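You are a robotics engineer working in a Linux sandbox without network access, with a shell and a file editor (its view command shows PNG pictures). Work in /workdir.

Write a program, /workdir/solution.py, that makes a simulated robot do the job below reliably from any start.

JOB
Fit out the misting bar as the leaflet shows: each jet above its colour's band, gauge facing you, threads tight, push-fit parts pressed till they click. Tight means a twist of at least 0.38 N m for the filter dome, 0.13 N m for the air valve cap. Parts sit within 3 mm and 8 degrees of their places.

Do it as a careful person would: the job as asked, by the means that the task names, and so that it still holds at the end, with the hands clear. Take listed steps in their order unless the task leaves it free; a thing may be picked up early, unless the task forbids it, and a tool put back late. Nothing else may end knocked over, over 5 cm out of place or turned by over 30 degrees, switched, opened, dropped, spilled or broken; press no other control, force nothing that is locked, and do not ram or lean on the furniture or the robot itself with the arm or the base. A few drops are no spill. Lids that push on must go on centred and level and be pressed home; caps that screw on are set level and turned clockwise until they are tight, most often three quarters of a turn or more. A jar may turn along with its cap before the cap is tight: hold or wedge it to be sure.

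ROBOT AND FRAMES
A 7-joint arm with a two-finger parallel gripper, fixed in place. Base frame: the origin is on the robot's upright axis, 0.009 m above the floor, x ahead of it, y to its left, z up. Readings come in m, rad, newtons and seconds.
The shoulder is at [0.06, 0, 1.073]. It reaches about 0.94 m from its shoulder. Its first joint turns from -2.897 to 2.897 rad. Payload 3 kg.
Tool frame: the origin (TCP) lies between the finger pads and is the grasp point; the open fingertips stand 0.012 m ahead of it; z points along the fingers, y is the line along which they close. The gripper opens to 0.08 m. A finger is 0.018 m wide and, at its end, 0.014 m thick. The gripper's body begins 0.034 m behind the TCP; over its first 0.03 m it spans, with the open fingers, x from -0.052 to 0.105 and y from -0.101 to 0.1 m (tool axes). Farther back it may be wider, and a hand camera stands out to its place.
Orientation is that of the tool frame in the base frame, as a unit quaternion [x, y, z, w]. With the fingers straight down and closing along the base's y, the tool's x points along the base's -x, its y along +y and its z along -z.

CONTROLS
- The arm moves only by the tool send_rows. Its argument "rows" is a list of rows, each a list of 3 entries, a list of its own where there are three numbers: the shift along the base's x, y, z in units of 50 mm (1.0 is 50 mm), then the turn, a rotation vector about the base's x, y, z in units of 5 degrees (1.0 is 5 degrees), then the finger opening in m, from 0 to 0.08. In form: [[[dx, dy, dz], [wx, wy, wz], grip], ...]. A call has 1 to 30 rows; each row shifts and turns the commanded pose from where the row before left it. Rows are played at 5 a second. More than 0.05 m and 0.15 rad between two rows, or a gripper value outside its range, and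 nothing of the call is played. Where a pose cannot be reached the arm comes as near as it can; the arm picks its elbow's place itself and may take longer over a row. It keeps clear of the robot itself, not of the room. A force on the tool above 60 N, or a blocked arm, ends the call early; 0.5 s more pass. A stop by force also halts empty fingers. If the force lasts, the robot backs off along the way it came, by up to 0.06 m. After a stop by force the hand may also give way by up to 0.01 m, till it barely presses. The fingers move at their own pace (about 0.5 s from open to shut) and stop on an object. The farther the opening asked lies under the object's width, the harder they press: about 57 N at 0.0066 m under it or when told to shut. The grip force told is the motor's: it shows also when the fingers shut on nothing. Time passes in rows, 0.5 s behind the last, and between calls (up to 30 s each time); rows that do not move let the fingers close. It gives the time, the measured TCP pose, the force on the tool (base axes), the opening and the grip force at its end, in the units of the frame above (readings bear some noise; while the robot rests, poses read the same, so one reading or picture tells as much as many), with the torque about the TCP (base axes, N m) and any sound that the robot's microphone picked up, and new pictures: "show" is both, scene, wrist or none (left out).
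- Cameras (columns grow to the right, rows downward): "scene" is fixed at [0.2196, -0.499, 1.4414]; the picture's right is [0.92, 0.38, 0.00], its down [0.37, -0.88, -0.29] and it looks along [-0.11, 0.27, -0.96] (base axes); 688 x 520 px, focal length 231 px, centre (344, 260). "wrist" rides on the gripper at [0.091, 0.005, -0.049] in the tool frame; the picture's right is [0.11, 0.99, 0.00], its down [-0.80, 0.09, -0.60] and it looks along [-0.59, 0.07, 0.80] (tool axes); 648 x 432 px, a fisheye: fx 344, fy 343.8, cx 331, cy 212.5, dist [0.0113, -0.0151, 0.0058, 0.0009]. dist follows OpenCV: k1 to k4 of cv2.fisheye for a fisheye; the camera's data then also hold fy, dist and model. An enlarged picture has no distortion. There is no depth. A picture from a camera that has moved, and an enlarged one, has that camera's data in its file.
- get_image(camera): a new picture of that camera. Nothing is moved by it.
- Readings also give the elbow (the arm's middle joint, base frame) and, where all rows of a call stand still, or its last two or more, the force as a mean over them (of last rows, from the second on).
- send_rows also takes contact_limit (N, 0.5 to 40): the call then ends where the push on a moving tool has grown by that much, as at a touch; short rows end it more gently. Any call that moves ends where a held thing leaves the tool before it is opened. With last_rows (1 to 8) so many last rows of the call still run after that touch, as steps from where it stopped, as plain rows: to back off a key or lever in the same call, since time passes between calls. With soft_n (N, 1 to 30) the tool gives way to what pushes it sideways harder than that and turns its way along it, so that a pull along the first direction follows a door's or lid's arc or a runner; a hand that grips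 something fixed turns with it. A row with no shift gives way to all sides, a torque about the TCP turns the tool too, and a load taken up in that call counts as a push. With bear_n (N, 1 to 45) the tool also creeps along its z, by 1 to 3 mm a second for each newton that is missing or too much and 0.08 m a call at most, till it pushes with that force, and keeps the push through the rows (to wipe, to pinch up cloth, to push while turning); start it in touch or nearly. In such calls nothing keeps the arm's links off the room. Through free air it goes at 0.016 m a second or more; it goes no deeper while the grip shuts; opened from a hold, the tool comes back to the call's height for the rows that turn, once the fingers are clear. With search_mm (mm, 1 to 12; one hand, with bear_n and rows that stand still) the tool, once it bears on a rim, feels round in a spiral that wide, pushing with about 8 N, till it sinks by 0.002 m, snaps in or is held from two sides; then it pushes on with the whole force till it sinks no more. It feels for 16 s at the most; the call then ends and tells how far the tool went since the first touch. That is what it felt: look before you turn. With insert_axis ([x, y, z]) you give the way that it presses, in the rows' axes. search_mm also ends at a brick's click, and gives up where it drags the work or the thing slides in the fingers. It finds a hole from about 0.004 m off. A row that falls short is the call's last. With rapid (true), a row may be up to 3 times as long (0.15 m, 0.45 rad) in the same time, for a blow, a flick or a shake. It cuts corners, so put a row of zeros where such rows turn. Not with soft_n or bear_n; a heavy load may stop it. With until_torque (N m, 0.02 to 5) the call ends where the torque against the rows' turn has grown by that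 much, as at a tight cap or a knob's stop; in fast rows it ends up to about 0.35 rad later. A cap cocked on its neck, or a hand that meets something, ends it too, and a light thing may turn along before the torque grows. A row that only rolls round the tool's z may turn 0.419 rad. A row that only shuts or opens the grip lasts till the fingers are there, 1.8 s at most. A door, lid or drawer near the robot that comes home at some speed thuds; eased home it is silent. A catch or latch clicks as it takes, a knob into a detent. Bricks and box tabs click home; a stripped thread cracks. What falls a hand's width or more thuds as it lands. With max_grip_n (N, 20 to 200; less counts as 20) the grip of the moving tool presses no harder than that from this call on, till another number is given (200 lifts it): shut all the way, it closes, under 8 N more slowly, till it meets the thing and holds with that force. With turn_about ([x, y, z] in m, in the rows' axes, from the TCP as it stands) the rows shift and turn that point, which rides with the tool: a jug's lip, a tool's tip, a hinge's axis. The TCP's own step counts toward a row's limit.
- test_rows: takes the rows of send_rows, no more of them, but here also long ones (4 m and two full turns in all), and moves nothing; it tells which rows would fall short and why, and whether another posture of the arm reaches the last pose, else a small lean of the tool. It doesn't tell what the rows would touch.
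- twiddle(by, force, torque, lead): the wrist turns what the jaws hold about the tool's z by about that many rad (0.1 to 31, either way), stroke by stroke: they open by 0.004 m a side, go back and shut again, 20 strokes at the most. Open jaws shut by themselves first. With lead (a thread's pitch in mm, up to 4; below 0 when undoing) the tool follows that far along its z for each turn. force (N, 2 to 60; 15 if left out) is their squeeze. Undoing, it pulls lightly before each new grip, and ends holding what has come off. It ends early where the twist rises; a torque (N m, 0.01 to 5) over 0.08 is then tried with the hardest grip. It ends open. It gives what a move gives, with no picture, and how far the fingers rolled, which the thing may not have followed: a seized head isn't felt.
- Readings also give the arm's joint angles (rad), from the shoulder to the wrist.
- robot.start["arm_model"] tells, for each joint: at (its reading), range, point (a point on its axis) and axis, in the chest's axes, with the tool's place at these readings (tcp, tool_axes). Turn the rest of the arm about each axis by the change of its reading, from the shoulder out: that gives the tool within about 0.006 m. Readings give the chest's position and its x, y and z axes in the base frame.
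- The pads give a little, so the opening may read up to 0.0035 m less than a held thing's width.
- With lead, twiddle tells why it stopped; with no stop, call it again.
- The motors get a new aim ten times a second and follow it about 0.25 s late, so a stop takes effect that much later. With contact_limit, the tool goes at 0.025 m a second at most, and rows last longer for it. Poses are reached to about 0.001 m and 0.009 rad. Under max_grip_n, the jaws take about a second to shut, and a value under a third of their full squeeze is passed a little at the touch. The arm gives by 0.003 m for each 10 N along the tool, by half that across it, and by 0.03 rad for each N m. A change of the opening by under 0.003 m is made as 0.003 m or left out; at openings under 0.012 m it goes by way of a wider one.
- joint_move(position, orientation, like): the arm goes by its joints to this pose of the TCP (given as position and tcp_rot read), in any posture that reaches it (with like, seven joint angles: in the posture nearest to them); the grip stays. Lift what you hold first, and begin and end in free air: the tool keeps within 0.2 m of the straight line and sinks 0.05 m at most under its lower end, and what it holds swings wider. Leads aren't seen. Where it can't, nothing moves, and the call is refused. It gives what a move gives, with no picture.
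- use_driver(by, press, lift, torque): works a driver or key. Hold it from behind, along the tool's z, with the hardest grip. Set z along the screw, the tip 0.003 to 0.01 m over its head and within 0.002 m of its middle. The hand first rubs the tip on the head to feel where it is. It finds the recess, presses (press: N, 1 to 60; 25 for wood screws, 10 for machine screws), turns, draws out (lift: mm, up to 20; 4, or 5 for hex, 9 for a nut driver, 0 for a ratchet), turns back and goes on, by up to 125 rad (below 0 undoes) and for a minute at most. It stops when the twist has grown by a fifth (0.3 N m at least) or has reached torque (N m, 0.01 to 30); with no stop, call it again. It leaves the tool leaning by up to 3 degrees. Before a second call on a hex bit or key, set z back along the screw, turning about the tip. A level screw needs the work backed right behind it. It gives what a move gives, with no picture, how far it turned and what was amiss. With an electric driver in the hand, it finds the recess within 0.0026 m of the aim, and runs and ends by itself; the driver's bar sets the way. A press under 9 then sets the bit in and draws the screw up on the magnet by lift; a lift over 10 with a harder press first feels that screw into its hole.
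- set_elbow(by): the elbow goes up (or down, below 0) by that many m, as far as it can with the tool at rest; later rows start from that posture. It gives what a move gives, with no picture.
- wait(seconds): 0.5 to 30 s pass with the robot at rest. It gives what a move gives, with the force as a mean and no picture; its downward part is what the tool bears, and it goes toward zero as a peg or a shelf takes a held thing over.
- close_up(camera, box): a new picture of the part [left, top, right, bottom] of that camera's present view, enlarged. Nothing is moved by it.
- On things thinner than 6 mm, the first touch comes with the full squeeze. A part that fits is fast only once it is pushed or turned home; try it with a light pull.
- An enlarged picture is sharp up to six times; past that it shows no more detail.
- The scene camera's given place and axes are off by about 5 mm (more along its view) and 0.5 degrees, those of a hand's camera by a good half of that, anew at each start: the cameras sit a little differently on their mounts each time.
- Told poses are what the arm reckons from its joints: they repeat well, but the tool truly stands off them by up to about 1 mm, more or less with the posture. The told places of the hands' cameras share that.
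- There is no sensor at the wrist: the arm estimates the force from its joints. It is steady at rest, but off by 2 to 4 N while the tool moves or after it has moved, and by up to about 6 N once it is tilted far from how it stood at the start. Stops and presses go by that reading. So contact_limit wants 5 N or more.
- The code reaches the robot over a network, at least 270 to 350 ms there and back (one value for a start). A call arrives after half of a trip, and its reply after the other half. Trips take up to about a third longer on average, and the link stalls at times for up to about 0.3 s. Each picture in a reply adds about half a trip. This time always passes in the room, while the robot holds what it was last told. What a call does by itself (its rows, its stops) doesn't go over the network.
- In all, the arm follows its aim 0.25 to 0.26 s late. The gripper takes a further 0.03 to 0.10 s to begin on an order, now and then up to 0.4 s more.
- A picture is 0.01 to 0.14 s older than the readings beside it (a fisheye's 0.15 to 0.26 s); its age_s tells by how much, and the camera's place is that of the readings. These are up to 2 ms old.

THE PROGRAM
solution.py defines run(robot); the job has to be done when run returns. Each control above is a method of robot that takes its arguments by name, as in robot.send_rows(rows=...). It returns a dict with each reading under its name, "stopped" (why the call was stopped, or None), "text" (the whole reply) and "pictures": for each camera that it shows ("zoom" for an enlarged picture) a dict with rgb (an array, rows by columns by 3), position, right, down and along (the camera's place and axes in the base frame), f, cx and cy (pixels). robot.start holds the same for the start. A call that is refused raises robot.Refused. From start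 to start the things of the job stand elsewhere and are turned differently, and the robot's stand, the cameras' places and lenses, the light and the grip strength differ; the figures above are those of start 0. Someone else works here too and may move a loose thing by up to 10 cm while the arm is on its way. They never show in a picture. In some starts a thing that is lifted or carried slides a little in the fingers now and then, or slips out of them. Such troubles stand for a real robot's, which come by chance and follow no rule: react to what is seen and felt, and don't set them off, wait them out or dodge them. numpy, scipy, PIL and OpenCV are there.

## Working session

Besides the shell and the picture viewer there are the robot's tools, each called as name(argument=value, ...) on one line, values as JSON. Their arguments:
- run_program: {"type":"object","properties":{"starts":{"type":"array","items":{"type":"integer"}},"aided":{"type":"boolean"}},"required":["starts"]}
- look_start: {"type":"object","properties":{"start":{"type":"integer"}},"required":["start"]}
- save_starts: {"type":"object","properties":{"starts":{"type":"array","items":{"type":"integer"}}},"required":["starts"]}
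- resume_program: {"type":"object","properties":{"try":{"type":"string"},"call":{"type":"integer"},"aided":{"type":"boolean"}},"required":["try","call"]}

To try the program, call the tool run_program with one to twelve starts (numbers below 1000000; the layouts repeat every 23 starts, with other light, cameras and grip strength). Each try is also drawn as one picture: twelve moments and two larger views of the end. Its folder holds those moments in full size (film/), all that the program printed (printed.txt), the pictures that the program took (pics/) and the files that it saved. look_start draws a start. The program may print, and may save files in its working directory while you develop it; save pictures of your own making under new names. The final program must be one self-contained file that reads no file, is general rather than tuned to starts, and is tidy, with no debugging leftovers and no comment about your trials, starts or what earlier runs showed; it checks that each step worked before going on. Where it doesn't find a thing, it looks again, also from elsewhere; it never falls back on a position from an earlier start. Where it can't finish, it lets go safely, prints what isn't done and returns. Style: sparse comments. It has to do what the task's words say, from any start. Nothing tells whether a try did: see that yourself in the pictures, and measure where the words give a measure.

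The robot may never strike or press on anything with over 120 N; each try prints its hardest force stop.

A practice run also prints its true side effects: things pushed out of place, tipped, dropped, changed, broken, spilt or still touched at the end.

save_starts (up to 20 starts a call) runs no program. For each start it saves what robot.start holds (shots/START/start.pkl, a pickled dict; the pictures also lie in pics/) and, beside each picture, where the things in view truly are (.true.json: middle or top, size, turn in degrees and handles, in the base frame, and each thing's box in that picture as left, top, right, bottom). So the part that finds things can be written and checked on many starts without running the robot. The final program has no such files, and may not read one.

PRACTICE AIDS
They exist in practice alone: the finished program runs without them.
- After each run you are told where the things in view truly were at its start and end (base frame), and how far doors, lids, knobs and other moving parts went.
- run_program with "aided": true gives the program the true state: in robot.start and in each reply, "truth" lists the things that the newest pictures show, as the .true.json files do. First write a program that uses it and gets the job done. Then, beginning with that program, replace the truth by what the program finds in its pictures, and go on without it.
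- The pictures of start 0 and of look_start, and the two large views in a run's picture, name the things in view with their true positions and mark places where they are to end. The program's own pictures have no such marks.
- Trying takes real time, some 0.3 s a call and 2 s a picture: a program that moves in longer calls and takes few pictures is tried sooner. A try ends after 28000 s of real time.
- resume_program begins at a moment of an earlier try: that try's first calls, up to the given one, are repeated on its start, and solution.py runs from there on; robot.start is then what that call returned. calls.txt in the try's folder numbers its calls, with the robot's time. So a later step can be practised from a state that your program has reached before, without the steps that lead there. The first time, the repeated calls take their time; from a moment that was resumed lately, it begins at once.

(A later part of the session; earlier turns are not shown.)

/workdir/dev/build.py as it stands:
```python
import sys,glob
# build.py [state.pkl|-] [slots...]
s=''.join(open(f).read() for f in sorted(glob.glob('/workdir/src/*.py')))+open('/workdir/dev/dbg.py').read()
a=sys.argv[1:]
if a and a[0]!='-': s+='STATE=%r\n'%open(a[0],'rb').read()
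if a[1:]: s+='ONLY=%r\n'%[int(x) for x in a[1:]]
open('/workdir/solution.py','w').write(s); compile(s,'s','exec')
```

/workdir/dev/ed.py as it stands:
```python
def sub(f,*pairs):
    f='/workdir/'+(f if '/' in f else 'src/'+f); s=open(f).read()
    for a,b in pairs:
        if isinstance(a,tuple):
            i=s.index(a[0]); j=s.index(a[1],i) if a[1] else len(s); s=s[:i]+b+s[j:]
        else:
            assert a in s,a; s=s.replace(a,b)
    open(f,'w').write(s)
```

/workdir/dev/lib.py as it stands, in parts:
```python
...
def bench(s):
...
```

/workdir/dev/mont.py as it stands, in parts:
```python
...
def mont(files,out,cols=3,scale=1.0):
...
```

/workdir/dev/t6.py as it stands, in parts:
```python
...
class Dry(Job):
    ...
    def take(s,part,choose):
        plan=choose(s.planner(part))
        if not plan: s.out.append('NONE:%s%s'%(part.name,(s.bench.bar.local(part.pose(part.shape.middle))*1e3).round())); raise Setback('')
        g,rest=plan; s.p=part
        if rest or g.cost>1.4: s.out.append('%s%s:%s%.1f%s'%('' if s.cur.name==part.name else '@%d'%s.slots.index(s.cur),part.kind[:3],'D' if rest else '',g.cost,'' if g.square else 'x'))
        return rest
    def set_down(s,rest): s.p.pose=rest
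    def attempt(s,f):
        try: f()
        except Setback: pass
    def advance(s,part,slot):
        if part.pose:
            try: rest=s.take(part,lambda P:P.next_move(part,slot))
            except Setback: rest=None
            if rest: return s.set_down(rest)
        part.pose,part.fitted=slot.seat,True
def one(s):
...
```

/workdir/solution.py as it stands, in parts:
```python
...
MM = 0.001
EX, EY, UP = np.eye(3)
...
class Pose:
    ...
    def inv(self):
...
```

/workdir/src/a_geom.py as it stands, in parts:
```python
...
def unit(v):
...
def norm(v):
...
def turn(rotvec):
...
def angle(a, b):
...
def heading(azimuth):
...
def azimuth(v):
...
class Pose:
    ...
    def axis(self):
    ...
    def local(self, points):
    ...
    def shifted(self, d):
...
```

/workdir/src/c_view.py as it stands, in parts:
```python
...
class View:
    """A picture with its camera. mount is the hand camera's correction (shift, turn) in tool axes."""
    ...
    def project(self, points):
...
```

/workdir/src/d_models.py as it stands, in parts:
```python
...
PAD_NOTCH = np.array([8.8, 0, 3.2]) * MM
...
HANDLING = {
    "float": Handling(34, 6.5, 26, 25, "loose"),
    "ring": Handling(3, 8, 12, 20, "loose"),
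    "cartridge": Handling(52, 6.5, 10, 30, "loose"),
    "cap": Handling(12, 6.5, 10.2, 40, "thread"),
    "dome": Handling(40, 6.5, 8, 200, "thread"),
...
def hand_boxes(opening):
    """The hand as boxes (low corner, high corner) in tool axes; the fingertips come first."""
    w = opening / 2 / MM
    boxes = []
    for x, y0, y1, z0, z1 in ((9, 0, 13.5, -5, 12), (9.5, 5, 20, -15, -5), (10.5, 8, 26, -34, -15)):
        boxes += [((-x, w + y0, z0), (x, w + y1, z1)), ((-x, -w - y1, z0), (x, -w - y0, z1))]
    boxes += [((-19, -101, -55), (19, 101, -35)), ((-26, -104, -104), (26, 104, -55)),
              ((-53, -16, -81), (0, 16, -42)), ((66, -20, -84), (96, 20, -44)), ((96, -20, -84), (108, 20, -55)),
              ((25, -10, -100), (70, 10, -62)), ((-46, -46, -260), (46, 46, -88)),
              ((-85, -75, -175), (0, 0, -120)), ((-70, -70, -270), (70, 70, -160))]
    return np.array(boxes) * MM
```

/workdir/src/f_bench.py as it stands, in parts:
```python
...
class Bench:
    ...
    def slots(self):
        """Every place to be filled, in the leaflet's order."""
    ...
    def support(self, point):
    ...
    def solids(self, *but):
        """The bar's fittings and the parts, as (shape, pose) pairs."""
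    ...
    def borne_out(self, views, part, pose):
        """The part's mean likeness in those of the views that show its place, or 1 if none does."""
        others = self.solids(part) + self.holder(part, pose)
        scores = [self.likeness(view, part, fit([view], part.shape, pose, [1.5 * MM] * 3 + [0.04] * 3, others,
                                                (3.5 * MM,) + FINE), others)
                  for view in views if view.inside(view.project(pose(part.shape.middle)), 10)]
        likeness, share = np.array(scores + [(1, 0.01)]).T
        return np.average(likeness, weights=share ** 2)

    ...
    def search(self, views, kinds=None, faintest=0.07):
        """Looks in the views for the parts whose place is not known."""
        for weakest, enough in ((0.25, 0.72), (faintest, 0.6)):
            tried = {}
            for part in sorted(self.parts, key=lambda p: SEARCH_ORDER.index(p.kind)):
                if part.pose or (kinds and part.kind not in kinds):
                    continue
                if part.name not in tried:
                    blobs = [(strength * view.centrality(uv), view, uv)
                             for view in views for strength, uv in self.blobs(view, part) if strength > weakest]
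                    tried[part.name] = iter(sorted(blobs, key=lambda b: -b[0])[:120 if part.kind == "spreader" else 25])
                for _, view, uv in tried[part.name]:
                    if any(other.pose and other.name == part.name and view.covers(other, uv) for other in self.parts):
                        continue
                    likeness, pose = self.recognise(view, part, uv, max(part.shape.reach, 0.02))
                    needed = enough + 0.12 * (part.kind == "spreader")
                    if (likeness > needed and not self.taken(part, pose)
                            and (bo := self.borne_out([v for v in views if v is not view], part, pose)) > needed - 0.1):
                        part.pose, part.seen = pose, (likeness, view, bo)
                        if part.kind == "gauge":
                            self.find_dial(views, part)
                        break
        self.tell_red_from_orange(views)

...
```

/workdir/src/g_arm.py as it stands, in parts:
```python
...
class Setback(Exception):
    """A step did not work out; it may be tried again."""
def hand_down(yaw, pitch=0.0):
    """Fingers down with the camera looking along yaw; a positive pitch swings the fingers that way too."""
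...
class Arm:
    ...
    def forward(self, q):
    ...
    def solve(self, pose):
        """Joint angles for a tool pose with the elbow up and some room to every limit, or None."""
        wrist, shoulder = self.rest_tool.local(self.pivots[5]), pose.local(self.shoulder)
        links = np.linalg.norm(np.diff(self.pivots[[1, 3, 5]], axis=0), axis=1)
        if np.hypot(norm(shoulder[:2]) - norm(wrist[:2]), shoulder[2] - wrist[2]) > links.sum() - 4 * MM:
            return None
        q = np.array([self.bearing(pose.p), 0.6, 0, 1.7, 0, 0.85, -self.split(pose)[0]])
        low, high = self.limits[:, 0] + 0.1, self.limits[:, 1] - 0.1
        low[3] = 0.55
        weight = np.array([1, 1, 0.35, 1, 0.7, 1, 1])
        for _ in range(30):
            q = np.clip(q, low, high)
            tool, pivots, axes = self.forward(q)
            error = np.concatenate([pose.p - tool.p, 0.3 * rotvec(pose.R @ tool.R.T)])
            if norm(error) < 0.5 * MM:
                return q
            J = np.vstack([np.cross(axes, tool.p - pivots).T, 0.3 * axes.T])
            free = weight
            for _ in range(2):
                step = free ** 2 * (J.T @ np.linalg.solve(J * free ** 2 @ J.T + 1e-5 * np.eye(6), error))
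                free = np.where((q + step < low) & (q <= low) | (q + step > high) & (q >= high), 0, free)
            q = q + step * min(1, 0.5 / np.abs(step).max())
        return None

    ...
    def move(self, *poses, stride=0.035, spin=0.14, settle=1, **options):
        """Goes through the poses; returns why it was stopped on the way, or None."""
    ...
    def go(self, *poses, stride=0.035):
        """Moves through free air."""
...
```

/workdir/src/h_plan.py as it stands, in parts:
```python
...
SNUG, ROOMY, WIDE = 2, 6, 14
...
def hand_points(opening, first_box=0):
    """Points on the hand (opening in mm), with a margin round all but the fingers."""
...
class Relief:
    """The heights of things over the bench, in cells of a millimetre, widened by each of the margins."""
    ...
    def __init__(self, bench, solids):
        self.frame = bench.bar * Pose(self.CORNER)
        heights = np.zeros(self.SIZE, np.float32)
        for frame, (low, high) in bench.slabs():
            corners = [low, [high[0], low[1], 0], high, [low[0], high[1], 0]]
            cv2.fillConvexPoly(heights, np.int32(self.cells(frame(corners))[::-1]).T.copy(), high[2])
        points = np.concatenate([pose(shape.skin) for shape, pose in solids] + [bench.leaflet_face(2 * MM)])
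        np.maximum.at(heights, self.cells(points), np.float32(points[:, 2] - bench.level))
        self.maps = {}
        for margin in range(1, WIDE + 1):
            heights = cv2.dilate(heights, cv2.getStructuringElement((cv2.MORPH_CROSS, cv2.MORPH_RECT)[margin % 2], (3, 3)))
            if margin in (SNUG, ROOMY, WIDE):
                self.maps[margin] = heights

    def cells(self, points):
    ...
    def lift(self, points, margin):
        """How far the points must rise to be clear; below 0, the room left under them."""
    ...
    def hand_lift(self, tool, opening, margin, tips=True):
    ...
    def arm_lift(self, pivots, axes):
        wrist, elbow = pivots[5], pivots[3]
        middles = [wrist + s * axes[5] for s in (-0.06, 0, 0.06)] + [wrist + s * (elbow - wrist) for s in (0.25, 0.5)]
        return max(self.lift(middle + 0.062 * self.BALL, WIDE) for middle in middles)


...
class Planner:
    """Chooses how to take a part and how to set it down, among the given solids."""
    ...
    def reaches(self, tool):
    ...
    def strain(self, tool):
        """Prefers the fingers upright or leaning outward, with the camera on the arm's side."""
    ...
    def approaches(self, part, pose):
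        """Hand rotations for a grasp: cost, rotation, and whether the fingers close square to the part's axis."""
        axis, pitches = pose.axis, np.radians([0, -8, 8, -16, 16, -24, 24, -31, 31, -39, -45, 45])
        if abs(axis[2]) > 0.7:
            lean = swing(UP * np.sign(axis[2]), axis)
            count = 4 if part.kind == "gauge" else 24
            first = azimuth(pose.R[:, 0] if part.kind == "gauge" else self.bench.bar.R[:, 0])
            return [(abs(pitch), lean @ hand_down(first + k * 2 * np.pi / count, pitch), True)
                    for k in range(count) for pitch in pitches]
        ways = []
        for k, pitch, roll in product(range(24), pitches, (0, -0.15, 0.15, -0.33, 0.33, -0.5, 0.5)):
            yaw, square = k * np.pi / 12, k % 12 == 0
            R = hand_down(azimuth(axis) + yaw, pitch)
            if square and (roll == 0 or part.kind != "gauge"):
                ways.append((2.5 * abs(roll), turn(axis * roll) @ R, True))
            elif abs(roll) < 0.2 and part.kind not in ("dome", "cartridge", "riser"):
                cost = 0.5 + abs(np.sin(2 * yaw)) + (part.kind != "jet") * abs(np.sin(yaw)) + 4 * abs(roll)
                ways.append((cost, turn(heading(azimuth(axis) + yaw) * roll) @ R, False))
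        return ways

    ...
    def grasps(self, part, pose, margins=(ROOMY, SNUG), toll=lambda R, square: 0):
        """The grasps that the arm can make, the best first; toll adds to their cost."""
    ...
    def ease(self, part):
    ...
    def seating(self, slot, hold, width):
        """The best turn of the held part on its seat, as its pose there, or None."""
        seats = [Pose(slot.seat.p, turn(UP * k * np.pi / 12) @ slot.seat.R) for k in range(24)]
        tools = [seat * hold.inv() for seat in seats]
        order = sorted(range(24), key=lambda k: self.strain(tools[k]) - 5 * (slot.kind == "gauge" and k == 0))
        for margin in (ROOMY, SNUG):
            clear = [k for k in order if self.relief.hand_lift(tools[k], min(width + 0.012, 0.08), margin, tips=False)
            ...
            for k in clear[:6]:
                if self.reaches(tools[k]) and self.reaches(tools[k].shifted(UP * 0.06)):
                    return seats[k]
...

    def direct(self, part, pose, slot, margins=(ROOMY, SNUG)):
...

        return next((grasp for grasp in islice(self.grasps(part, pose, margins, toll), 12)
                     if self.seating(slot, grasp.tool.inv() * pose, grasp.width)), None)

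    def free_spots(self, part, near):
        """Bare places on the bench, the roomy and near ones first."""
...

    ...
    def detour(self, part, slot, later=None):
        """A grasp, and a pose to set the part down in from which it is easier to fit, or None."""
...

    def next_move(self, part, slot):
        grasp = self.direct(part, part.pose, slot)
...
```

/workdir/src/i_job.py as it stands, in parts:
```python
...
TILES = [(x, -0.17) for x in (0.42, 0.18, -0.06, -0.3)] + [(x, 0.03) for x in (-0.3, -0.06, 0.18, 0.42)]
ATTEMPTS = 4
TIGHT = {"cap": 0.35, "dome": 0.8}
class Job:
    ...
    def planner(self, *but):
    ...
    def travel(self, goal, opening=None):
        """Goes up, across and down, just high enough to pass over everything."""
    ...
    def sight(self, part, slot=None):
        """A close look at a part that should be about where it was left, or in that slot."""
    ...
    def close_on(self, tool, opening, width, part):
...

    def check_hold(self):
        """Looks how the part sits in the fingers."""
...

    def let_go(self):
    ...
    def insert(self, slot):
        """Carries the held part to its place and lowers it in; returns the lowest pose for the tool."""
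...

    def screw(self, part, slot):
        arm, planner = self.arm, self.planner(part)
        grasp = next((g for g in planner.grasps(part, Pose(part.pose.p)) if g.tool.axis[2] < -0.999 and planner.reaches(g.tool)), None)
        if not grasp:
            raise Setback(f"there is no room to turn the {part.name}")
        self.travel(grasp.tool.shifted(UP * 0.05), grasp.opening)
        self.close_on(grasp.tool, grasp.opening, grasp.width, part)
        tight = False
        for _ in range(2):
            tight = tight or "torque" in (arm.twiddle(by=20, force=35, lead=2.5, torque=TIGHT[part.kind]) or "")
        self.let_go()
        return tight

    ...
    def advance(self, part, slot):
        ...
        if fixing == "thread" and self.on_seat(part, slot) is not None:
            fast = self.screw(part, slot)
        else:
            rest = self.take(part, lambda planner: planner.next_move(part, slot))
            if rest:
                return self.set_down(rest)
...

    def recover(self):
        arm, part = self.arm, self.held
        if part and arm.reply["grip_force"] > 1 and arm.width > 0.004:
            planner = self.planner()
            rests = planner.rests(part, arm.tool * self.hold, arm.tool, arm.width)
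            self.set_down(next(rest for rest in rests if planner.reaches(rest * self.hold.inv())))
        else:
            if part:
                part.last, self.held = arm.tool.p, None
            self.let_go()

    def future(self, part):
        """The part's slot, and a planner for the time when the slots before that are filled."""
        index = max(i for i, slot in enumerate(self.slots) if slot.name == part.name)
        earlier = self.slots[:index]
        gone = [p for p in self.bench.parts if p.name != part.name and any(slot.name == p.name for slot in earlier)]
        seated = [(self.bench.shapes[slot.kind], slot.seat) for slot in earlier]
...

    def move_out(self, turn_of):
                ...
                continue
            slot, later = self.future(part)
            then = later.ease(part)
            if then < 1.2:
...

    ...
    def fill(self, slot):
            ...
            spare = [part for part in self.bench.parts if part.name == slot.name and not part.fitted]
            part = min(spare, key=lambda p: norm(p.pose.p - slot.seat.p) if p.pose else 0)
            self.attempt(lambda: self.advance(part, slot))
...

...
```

```bash
cd /workdir/dev && cat > /tmp/v.py <<'E'
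import sys; sys.path.insert(0,'/workdir/dev')
from lib import *
ims=[]
for s in (0,7,12):
    B,A,V=bench(s); st=A.robot.start; v=View(st['pictures']['scene']); T,P,X=A.forward(A.joints); print(X[5])
    im=cv2.resize(v.rgb,None,fx=2,fy=2)
    for p,r in [(P[5]+k*X[5],.052) for k in(-.01,.07)]+[(P[5]+k*(P[3]-P[5]),.06) for k in(.5,)]:
        u=v.project(p+r*Relief.BALL)*2; cv2.polylines(im,[cv2.convexHull(np.int32(u))],True,(255,0,0))
    u=v.project(P[5])*2; ims.append(cv2.warpAffine(im,np.array([[1.,0,230-u[0]],[0,1,230-u[1]]]),(460,460)))
mont(ims,'/tmp/a.png',3,1)
for s in range(23):
    B,A,V=bench(s); o=[]
    for n,h in(('valve',.006),('head',.035)):
        po=Pose(B.sites[n].p+UP*h,hand_down(0)); sh=po.local(A.shoulder); o.append(719.3-1e3*np.hypot(norm(sh[:2])-.0881,sh[2]+.207))
    print(np.round(o),end=' ')
E
python /tmp/v.py
```

```text
[ 0.229   0.9734 -0.0006]
[-0.7243  0.6895 -0.0001]
[-0.3465  0.938   0.0003]
[56. 58.] [132. 109.] [  0. 221.] [57. 82.] [ 89. 126.] [178. 231.] [195.  93.] [80. 35.] [71. 53.] [102.  57.] [173.  14.] [37. 72.] [157.  88.] [113.  80.] [ 94. 116.] [103.  33.] [220. 106.] [79. 68.] [108.  85.] [94. 36.] [72. 77.] [64. 28.] [60. 69.] 
```

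View /tmp/a.png

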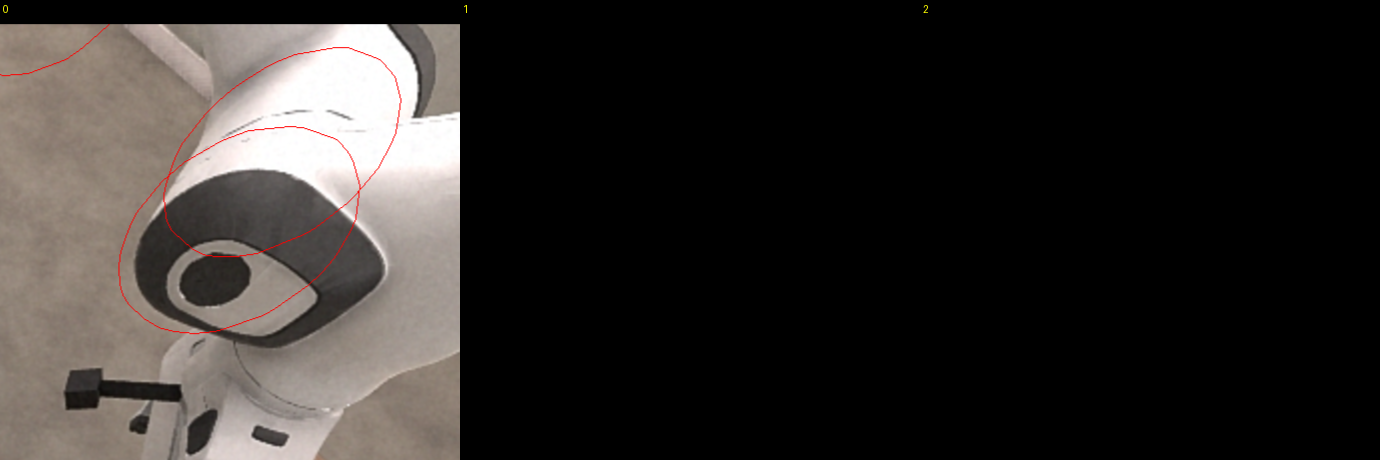

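```bash
cd /workdir/dev && python - <<'E'
from ed import sub
sub('g_arm.py',("links.sum() - 4 * MM","links.sum() - 3 * MM"))
sub('f_bench.py',("(bo := self.borne_out([v for v in views if v is not view], part, pose)) > needed - 0.1):","(bo := self.borne_out([] if plain else [v for v in views if v is not view], part, pose)) > needed - 0.1):"),
('''                    needed = enough + 0.12 * (part.kind == "spreader")
''','''                    needed = enough + 0.12 * (part.kind == "spreader")
                    plain = likeness > 0.75 and part.colour != "grey"
'''),("view.project(pose(part.shape.middle)), 10)]","view.project(pose(part.shape.middle)), 35)]"))
sub('h_plan.py',
(("        middles = [wrist","Grasp = "),'''        middles = [wrist + side * axes[5] + share * (elbow - wrist) for side in (-0.005, 0.04, 0.08) for share in (0, 0.25, 0.5)]
        return self.lift(np.concatenate([middle + 0.056 * self.BALL for middle in middles]), ROOMY)


'''),
("        self.maps = {}\n","        self.maps = {0: heights}\n"),
(("        return next((grasp for grasp in islice(self.grasps(part, pose, margins, toll), 12)","    def free_spots("),'''        failed = []
        for grasp in self.grasps(part, pose, margins, toll):
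            hold = grasp.tool.inv() * pose
            if all(angle(hold.axis, axis) > 0.05 for axis in failed):
                if self.seating(slot, hold, grasp.width):
                    return grasp
                failed.append(hold.axis)
        return None

'''),
("if self.reaches(tools[k]) and self.reaches(tools[k].shifted(UP * 0.06)):","if self.reaches(tools[k]) and self.reaches(tools[k].shifted(UP * 0.05 + heading(self.arm.bearing(tools[k].p)) * 0.004)):"),
('''    def next_move(''','''    def drag(self, part):
        """For a part that can't be gripped: the shut fingertips' pose on top of it and a shift to more room, or None."""
        relief, pose = self.relief, part.pose
        points, middle = pose(part.shape.points), pose(part.shape.middle)
        floor = self.bench.support(middle)
        room = cv2.distanceTransform(np.uint8(relief.maps[SNUG] < floor - self.bench.level + 4 * MM), cv2.DIST_L2, 5) * MM

        def snags(shift):
            return np.sum(relief.maps[0][relief.cells(points + shift)] + self.bench.level > points[:, 2] + 2 * MM)

        def gain(shift):
            before, after = np.minimum(room[relief.cells(np.array([middle, middle + shift]))], 0.045)
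            rolling = norm(np.cross(shift, pose.axis)) * (abs(pose.axis[2]) < 0.7 and part.kind != "gauge")
            return after - before - 0.1 * norm(shift) - 2 * max(rolling - 0.01, 0)

        shifts = [heading(k * np.pi / 12) * length for k in range(24) for length in (0.008, 0.013, 0.02, 0.03, 0.045)]
        top = np.array([*middle[:2], points[:, 2].max()])
        tools = [Pose(top - R @ [x, y, 0.012], R) for R in (hand_down(k * np.pi / 12, pitch) for k in range(24) for pitch in (0, -0.15, 0.15))
                 for x, y in ((0, 0), (0.004, 0), (-0.004, 0), (0, 0.007), (0, -0.007))]
        tools = sorted((tool for tool in tools if relief.hand_lift(tool, 0, SNUG) < -2 * MM),
                       key=lambda tool: self.strain(tool) + 100 * norm((tool.p - top)[:2]) + 5 * norm(tool.axis[:2]))
        for shift in sorted(shifts, key=gain, reverse=True):
            if (gain(shift) > 2 * MM and self.bench.support(middle + shift + unit(shift) * 4 * MM) == floor
                    and max(snags(shift * u) for u in (0.25, 0.5, 0.75, 1)) <= snags(0) + 2):
                for tool in tools:
                    if all(relief.hand_lift(tool.shifted(shift * u), 0, SNUG) < -2 * MM for u in (0.3, 0.6, 1)) and self.reaches(tool):
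                        return tool, shift
        return None

    def next_move('''))
sub('i_job.py',
(("    def screw(","        tight = False"),'''    def screw(self, part, slot):
        arm = self.arm
        grip, bearing = part.pose.p + UP * (HANDLING[part.kind].grip * self.bench.mm + PAD_NOTCH[2]), arm.bearing(slot.mouth)
        leans = (Pose(grip, hand_down(bearing, pitch)) for pitch in np.arange(0, 0.2, 0.01))
        tool = next((tool for tool in leans if arm.solve(tool.shifted(heading(bearing) * 4 * MM)) is not None), None)
        if not tool:
            raise Setback(f"the {part.name} is too far off to be turned")
        width = 2 * part.shape.radius
        self.travel(tool.shifted(UP * 0.05), width + 0.014)
        self.close_on(tool, width + 0.014, width, part)
'''),
('''    def check_hold(''','''    def drag(self, part):
        """Slides a low part out of a corner with the fingertips on top of it; tells whether that was possible."""
        arm = self.arm
        for looked in (False, True):
            plan = part.pose(part.shape.points)[:, 2].max() < self.bench.level + 0.036 and self.planner(part).drag(part)
            if not plan:
                return False
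            tool, shift = plan
            self.travel(tool.shifted(UP * 0.03), 0)
            if not looked:
                self.sight(part)
        arm.move(tool.shifted(-UP * 5 * MM), stride=0.002, contact_limit=6)
        pressed = arm.aim.shifted(-UP * 2.5 * MM)
        arm.move(pressed)
        arm.move(pressed.shifted(shift), stride=0.003, contact_limit=14)
        part.pose = part.pose.shifted((arm.tool.p - tool.p) * [1, 1, 0])
        arm.go(arm.aim.shifted(UP * 0.045), stride=0.012)
        self.sight(part)
        return True

    def make_room(self, part, slot):
        """Frees a part that can't be gripped, by moving a neighbour or by sliding it."""
        near = [p for p in self.bench.parts if p.pose and p is not part and not p.fitted and p.kind != "ring"]
        for other in sorted(near, key=lambda p: norm(p.pose.p - part.pose.p))[:3]:
            if self.planner(part, other).ease(part) < np.inf and self.planner(other).ease(other) < np.inf:
                return self.move_away(other)
        if not self.drag(part):
            raise Setback(f"there is no room to grip the {part.name}")

    def move_away(self, part):
        slot, later = self.future(part)
        self.set_down(self.take(part, lambda planner: planner.detour(part, slot, later)))

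    def check_hold('''),
('''            fast = self.screw(part, slot)
''','''            fast = self.screw(part, slot)
        elif self.planner(part).ease(part) == np.inf:
            return self.make_room(part, slot)
'''),
(("            slot, later = self.future(part)\n            then","    def attempt("),'''            then = self.future(part)[1].ease(part)
            if then < 1.2:
                part.safe_at = part.pose
                continue
            if then == np.inf and self.planner(part).ease(part) == np.inf:
                self.attempt(lambda: self.drag(part))
            if part.pose and self.planner(part).ease(part) < then - 0.4:
                self.attempt(lambda: self.move_away(part))

'''),
("part = min(spare, key=lambda p: norm(p.pose.p - slot.seat.p) if p.pose else 0)","part = min(spare, key=lambda p: self.planner(p).ease(p) + norm(p.pose.p - slot.seat.p) if p.pose and spare[1:] else 0)"))
sub('dev/t6.py',('''    def attempt(''','''    def drag(s,part):
        plan=s.planner(part).drag(part)
        if plan: s.out.append('DRAG@%d%s%s'%(s.slots.index(s.cur),part.name,(plan[1]@s.bench.bar.R*1e3).round())); part.pose=part.pose.shifted(plan[1])
        return bool(plan)
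    def attempt('''),('''        if part.pose:
''','''        if part.pose:
            if s.planner(part).ease(part)==np.inf:
                try: return s.make_room(part,slot)
                except Setback: pass
'''),("if rest or g.cost>1.4","if g.cost>2.2 or (rest and (g.cost>1 or s.cur.name!=part.name))"))
E
python t5.py 13; python t6.py 0 2 8 13 21 22 7 15
```

```text
13 11s missing [] bad [] low [('riser', 0.72, 1.0)] [0.97 0.  ]
0 18s @0jet:D1.3x @0jet:D3.5x
2 35s DRAG@0spreader[ -4. -12.   0.] @0spr:D0.8 jet:D1.2x jet:D1.9x
13 32s @0spr:D0.6 NONE:blue jet[ 99. -22.  15.]
8 62s jet:D1.5x NONE:red jet[287. 145.   8.]
21 35s DRAG@0red jet[-40.  21.   0.] @0jet:D2.6x dom:D1.4 gau:D1.1 jet:D1.2x NONE:spreader[-205.   -2.    8.]
22 60s DRAG@7blue jet[ 0. 13.  0.] @7jet:D2.5x jet:D2.4x jet:D2.7x
7 41s DRAG@0red jet[-4. -7.  0.] @0jet:D3.8x jet:D1.6x jet:D2.3x
15 30s jet:D3.2x jet:D1.6x
```

```bash
cd /workdir/dev && cat > /tmp/v.py <<'E'
import sys; sys.path.insert(0,'/workdir/dev')
from lib import *
def worst(PL,B,tool,op):
    P=hand_points(op); W=tool(P); h=PL.relief.maps[SNUG][PL.relief.cells(W)]+B.level-W[:,2]; i=h.argmax(); return '%.1f at %s bar %s'%(h[i]*1e3,(P[i]*1e3).round(),(B.bar.local(W[i])*1e3).round())
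for s,P in [(8,[287,145,8]),(13,[99,-22,15]),(21,[-205,-2,8])]:
    B,A,V=bench(s); p=B.bar(np.array(P)*MM)
    part=min([q for q in B.parts if q.pose],key=lambda q:norm(q.pose(q.shape.middle)-p)); PL=Planner(A,B,B.solids(part)); print(s,B.mm,B.bar.R.T@part.pose.axis)
    if s==8:
        for yaw in (-15,0,15):
          for pitch in (-31,-35,-39,-45):
            R=hand_down(azimuth(part.pose.axis)-np.pi/2+np.radians(yaw),np.radians(pitch)); g=PL.grasp(part,part.pose,0,R,False,(ROOMY,SNUG)); t=g.tool if g else Pose(p+UP*.008,R); q=A.solve(t)
            print(yaw,pitch,bool(g),worst(PL,B,t,40),q is not None and PL.relief.arm_lift(*A.forward(q)[1:]))
    else:
        top=np.array([*p[:2],part.pose(part.shape.points)[:,2].max()])
        for k in range(0,12):
            R=hand_down(azimuth(B.bar.R[:,0])+k*np.pi/6); print(k*30,worst(PL,B,Pose(top+UP*.012,R),0))
E
python /tmp/v.py
```

```text
8 0.0010684153711442025 [ 0.9344 -0.3563 -0.0003]
-15 -31 False 84.8 at [   7. -104.  -32.] bar [197. 198.  47.] False
-15 -35 False 83.6 at [   7. -104.  -32.] bar [195. 196.  46.] False
-15 -39 False 82.5 at [   7. -104.  -32.] bar [194. 194.  45.] 5.91967242424829e-06
-15 -45 False 80.2 at [   7. -104.  -32.] bar [193. 192.  44.] 0.023254473966478506
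0 -31 False 55.2 at [  22. -104.  -32.] bar [191. 184.  55.] False
0 -35 False 51.2 at [  22. -104.  -32.] bar [190. 182.  55.] -0.008617833791587204
0 -39 False 47.3 at [  22. -104.  -32.] bar [189. 179.  55.] 0.002517945172163971
0 -45 False 39.8 at [  22. -104.  -32.] bar [187. 175.  54.] 0.015592549148446988
15 -31 False 11.4 at [ -88.    3. -117.] bar [276.  10.  71.] False
15 -35 False 20.9 at [ -88.  -10. -117.] bar [262.   8.  61.] -0.006201410433675392
15 -39 False 31.8 at [ -88.  -10. -117.] bar [262.   5.  52.] 0.003606490005899632
15 -45 False 46.8 at [ -88.  -10. -117.] bar [262.   2.  37.] 0.003876063448983613
13 0.0009817396885533397 [-0.7722  0.6326  0.0593]
0 17.2 at [-9. 14. 12.] bar [108.  -8.  24.]
30 17.0 at [-9. 14. 12.] bar [100.  -6.  24.]
60 16.4 at [-9. 14. 12.] bar [92. -7. 24.]
90 15.3 at [ -9. -14.  12.] bar [113. -13.  24.]
120 16.4 at [ -9. -14.  12.] bar [106.  -7.  24.]
150 17.0 at [ -9. -14.  12.] bar [98. -6. 24.]
180 17.2 at [  9. -14.  12.] bar [108.  -8.  24.]
210 17.0 at [  9. -14.  12.] bar [100.  -6.  24.]
240 16.4 at [  9. -14.  12.] bar [92. -7. 24.]
270 15.3 at [ 9. 10. 12.] bar [109. -13.  24.]
300 16.4 at [ 9. 14. 12.] bar [106.  -7.  24.]
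330 17.0 at [ 9. 14. 12.] bar [98. -6. 24.]
21 0.0009448678075686654 [0.0065 0.0069 1.    ]
0 -1.4 at [-56.   4. -39.] bar [-149.    2.   67.]
30 17.3 at [-9. -7. 12.] bar [-194.   -3.   16.]
60 17.8 at [ -9. -14.  12.] bar [-189.   -1.   16.]
90 17.8 at [ -3. -14.  12.] bar [-192.    1.   16.]
120 17.8 at [  3. -14.  12.] bar [-192.    2.   16.]
150 17.8 at [  9. -10.  12.] bar [-192.    2.   16.]
180 -3.0 at [ 77. -23. -41.] bar [-128.   21.   69.]
210 17.3 at [ 9.  7. 12.] bar [-194.   -3.   16.]
240 17.8 at [ 6. 10. 12.] bar [-193.   -2.   16.]
270 17.8 at [ 0. 14. 12.] bar [-192.   -2.   16.]
300 17.8 at [-6. 10. 12.] bar [-193.   -2.   16.]
330 17.8 at [-9.  7. 12.] bar [-194.   -1.   16.]
```

```bash
cd /workdir/dev && python - <<'E'
from ed import sub
sub('d_models.py',("((-85, -75, -175), (0, 0, -120)), ((-70, -70, -270), (70, 70, -160))]","((-56, -56, -160), (0, 0, -105)), ((-68, -68, -160), (-10, -10, -108)),\n              ((-82, -82, -160), (-28, -28, -110)), ((-62, -62, -270), (62, 62, -160))]"))
sub('h_plan.py',("-31, 31, -39, -45, 45]","-31, 31, -35, -40, -45, 45]"),
(("        tools = [Pose(top - R","        for shift in sorted(shifts"),'''        tools = []
        for k, (pitch, roll) in product(range(24), [(0, 0)] + [t for a in (0.15, -0.15, 0.3, -0.3) for t in ((a, 0), (0, a))]):
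            R = hand_down(k * np.pi / 12, pitch) @ turn(EX * roll)
            tips = product([7 * np.sign(pitch)] if pitch else (0, 4, -4, 7, -7), [11 * np.sign(roll)] if roll else (0, 7, -7))
            tools += [Pose(top - R @ [x, y, 12] * MM, R) for x, y in tips]
        tools.sort(key=lambda tool: self.strain(tool) + 100 * norm((tool.p - top)[:2]) + 5 * norm(tool.axis[:2]))
        tools = list(islice((tool for tool in tools if relief.hand_lift(tool, 0, SNUG) < -2 * MM and self.reaches(tool)), 60))
'''),(" for u in (0.3, 0.6, 1)) and self.reaches(tool):"," for u in (0.3, 0.6, 1)):"))
sub('i_job.py',("ATTEMPTS = 4","ATTEMPTS = 6"),
(("    def recover(","    def future("),'''    def recover(self):
        """Gets the hand free and empty again after a setback."""
        arm, part = self.arm, self.held
        if part:
            arm.move(arm.aim.shifted(UP * 0.03), stride=0.008)
            part.last = arm.tool.p
            try:
                self.check_hold()
                planner = self.planner()
                rests = planner.rests(part, arm.tool * self.hold, arm.tool, arm.width)
                return self.set_down(next(rest for rest in rests if planner.reaches(rest * self.hold.inv())))
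            except (Setback, StopIteration):
                self.held = None
        self.let_go()

'''))
E
python t6.py 8 13 21 0; cd ..; python dev/build.py
```

```text
13 24s @0spr:D0.6 DRAG@0blue jet[ 25. -17.   0.] @0jet:D1.6x
8 28s @0jet:D2.9x jet:D1.5x
0 16s @0jet:D1.3x @0jet:D3.5x
21 24s DRAG@0spreader[-30. -33.   0.] @0spr:D0.1 DRAG@0red jet[-40.  21.   0.] @0jet:D2.6x dom:D1.4 gau:D1.1 jet:2.8 jet:D1.2x
```

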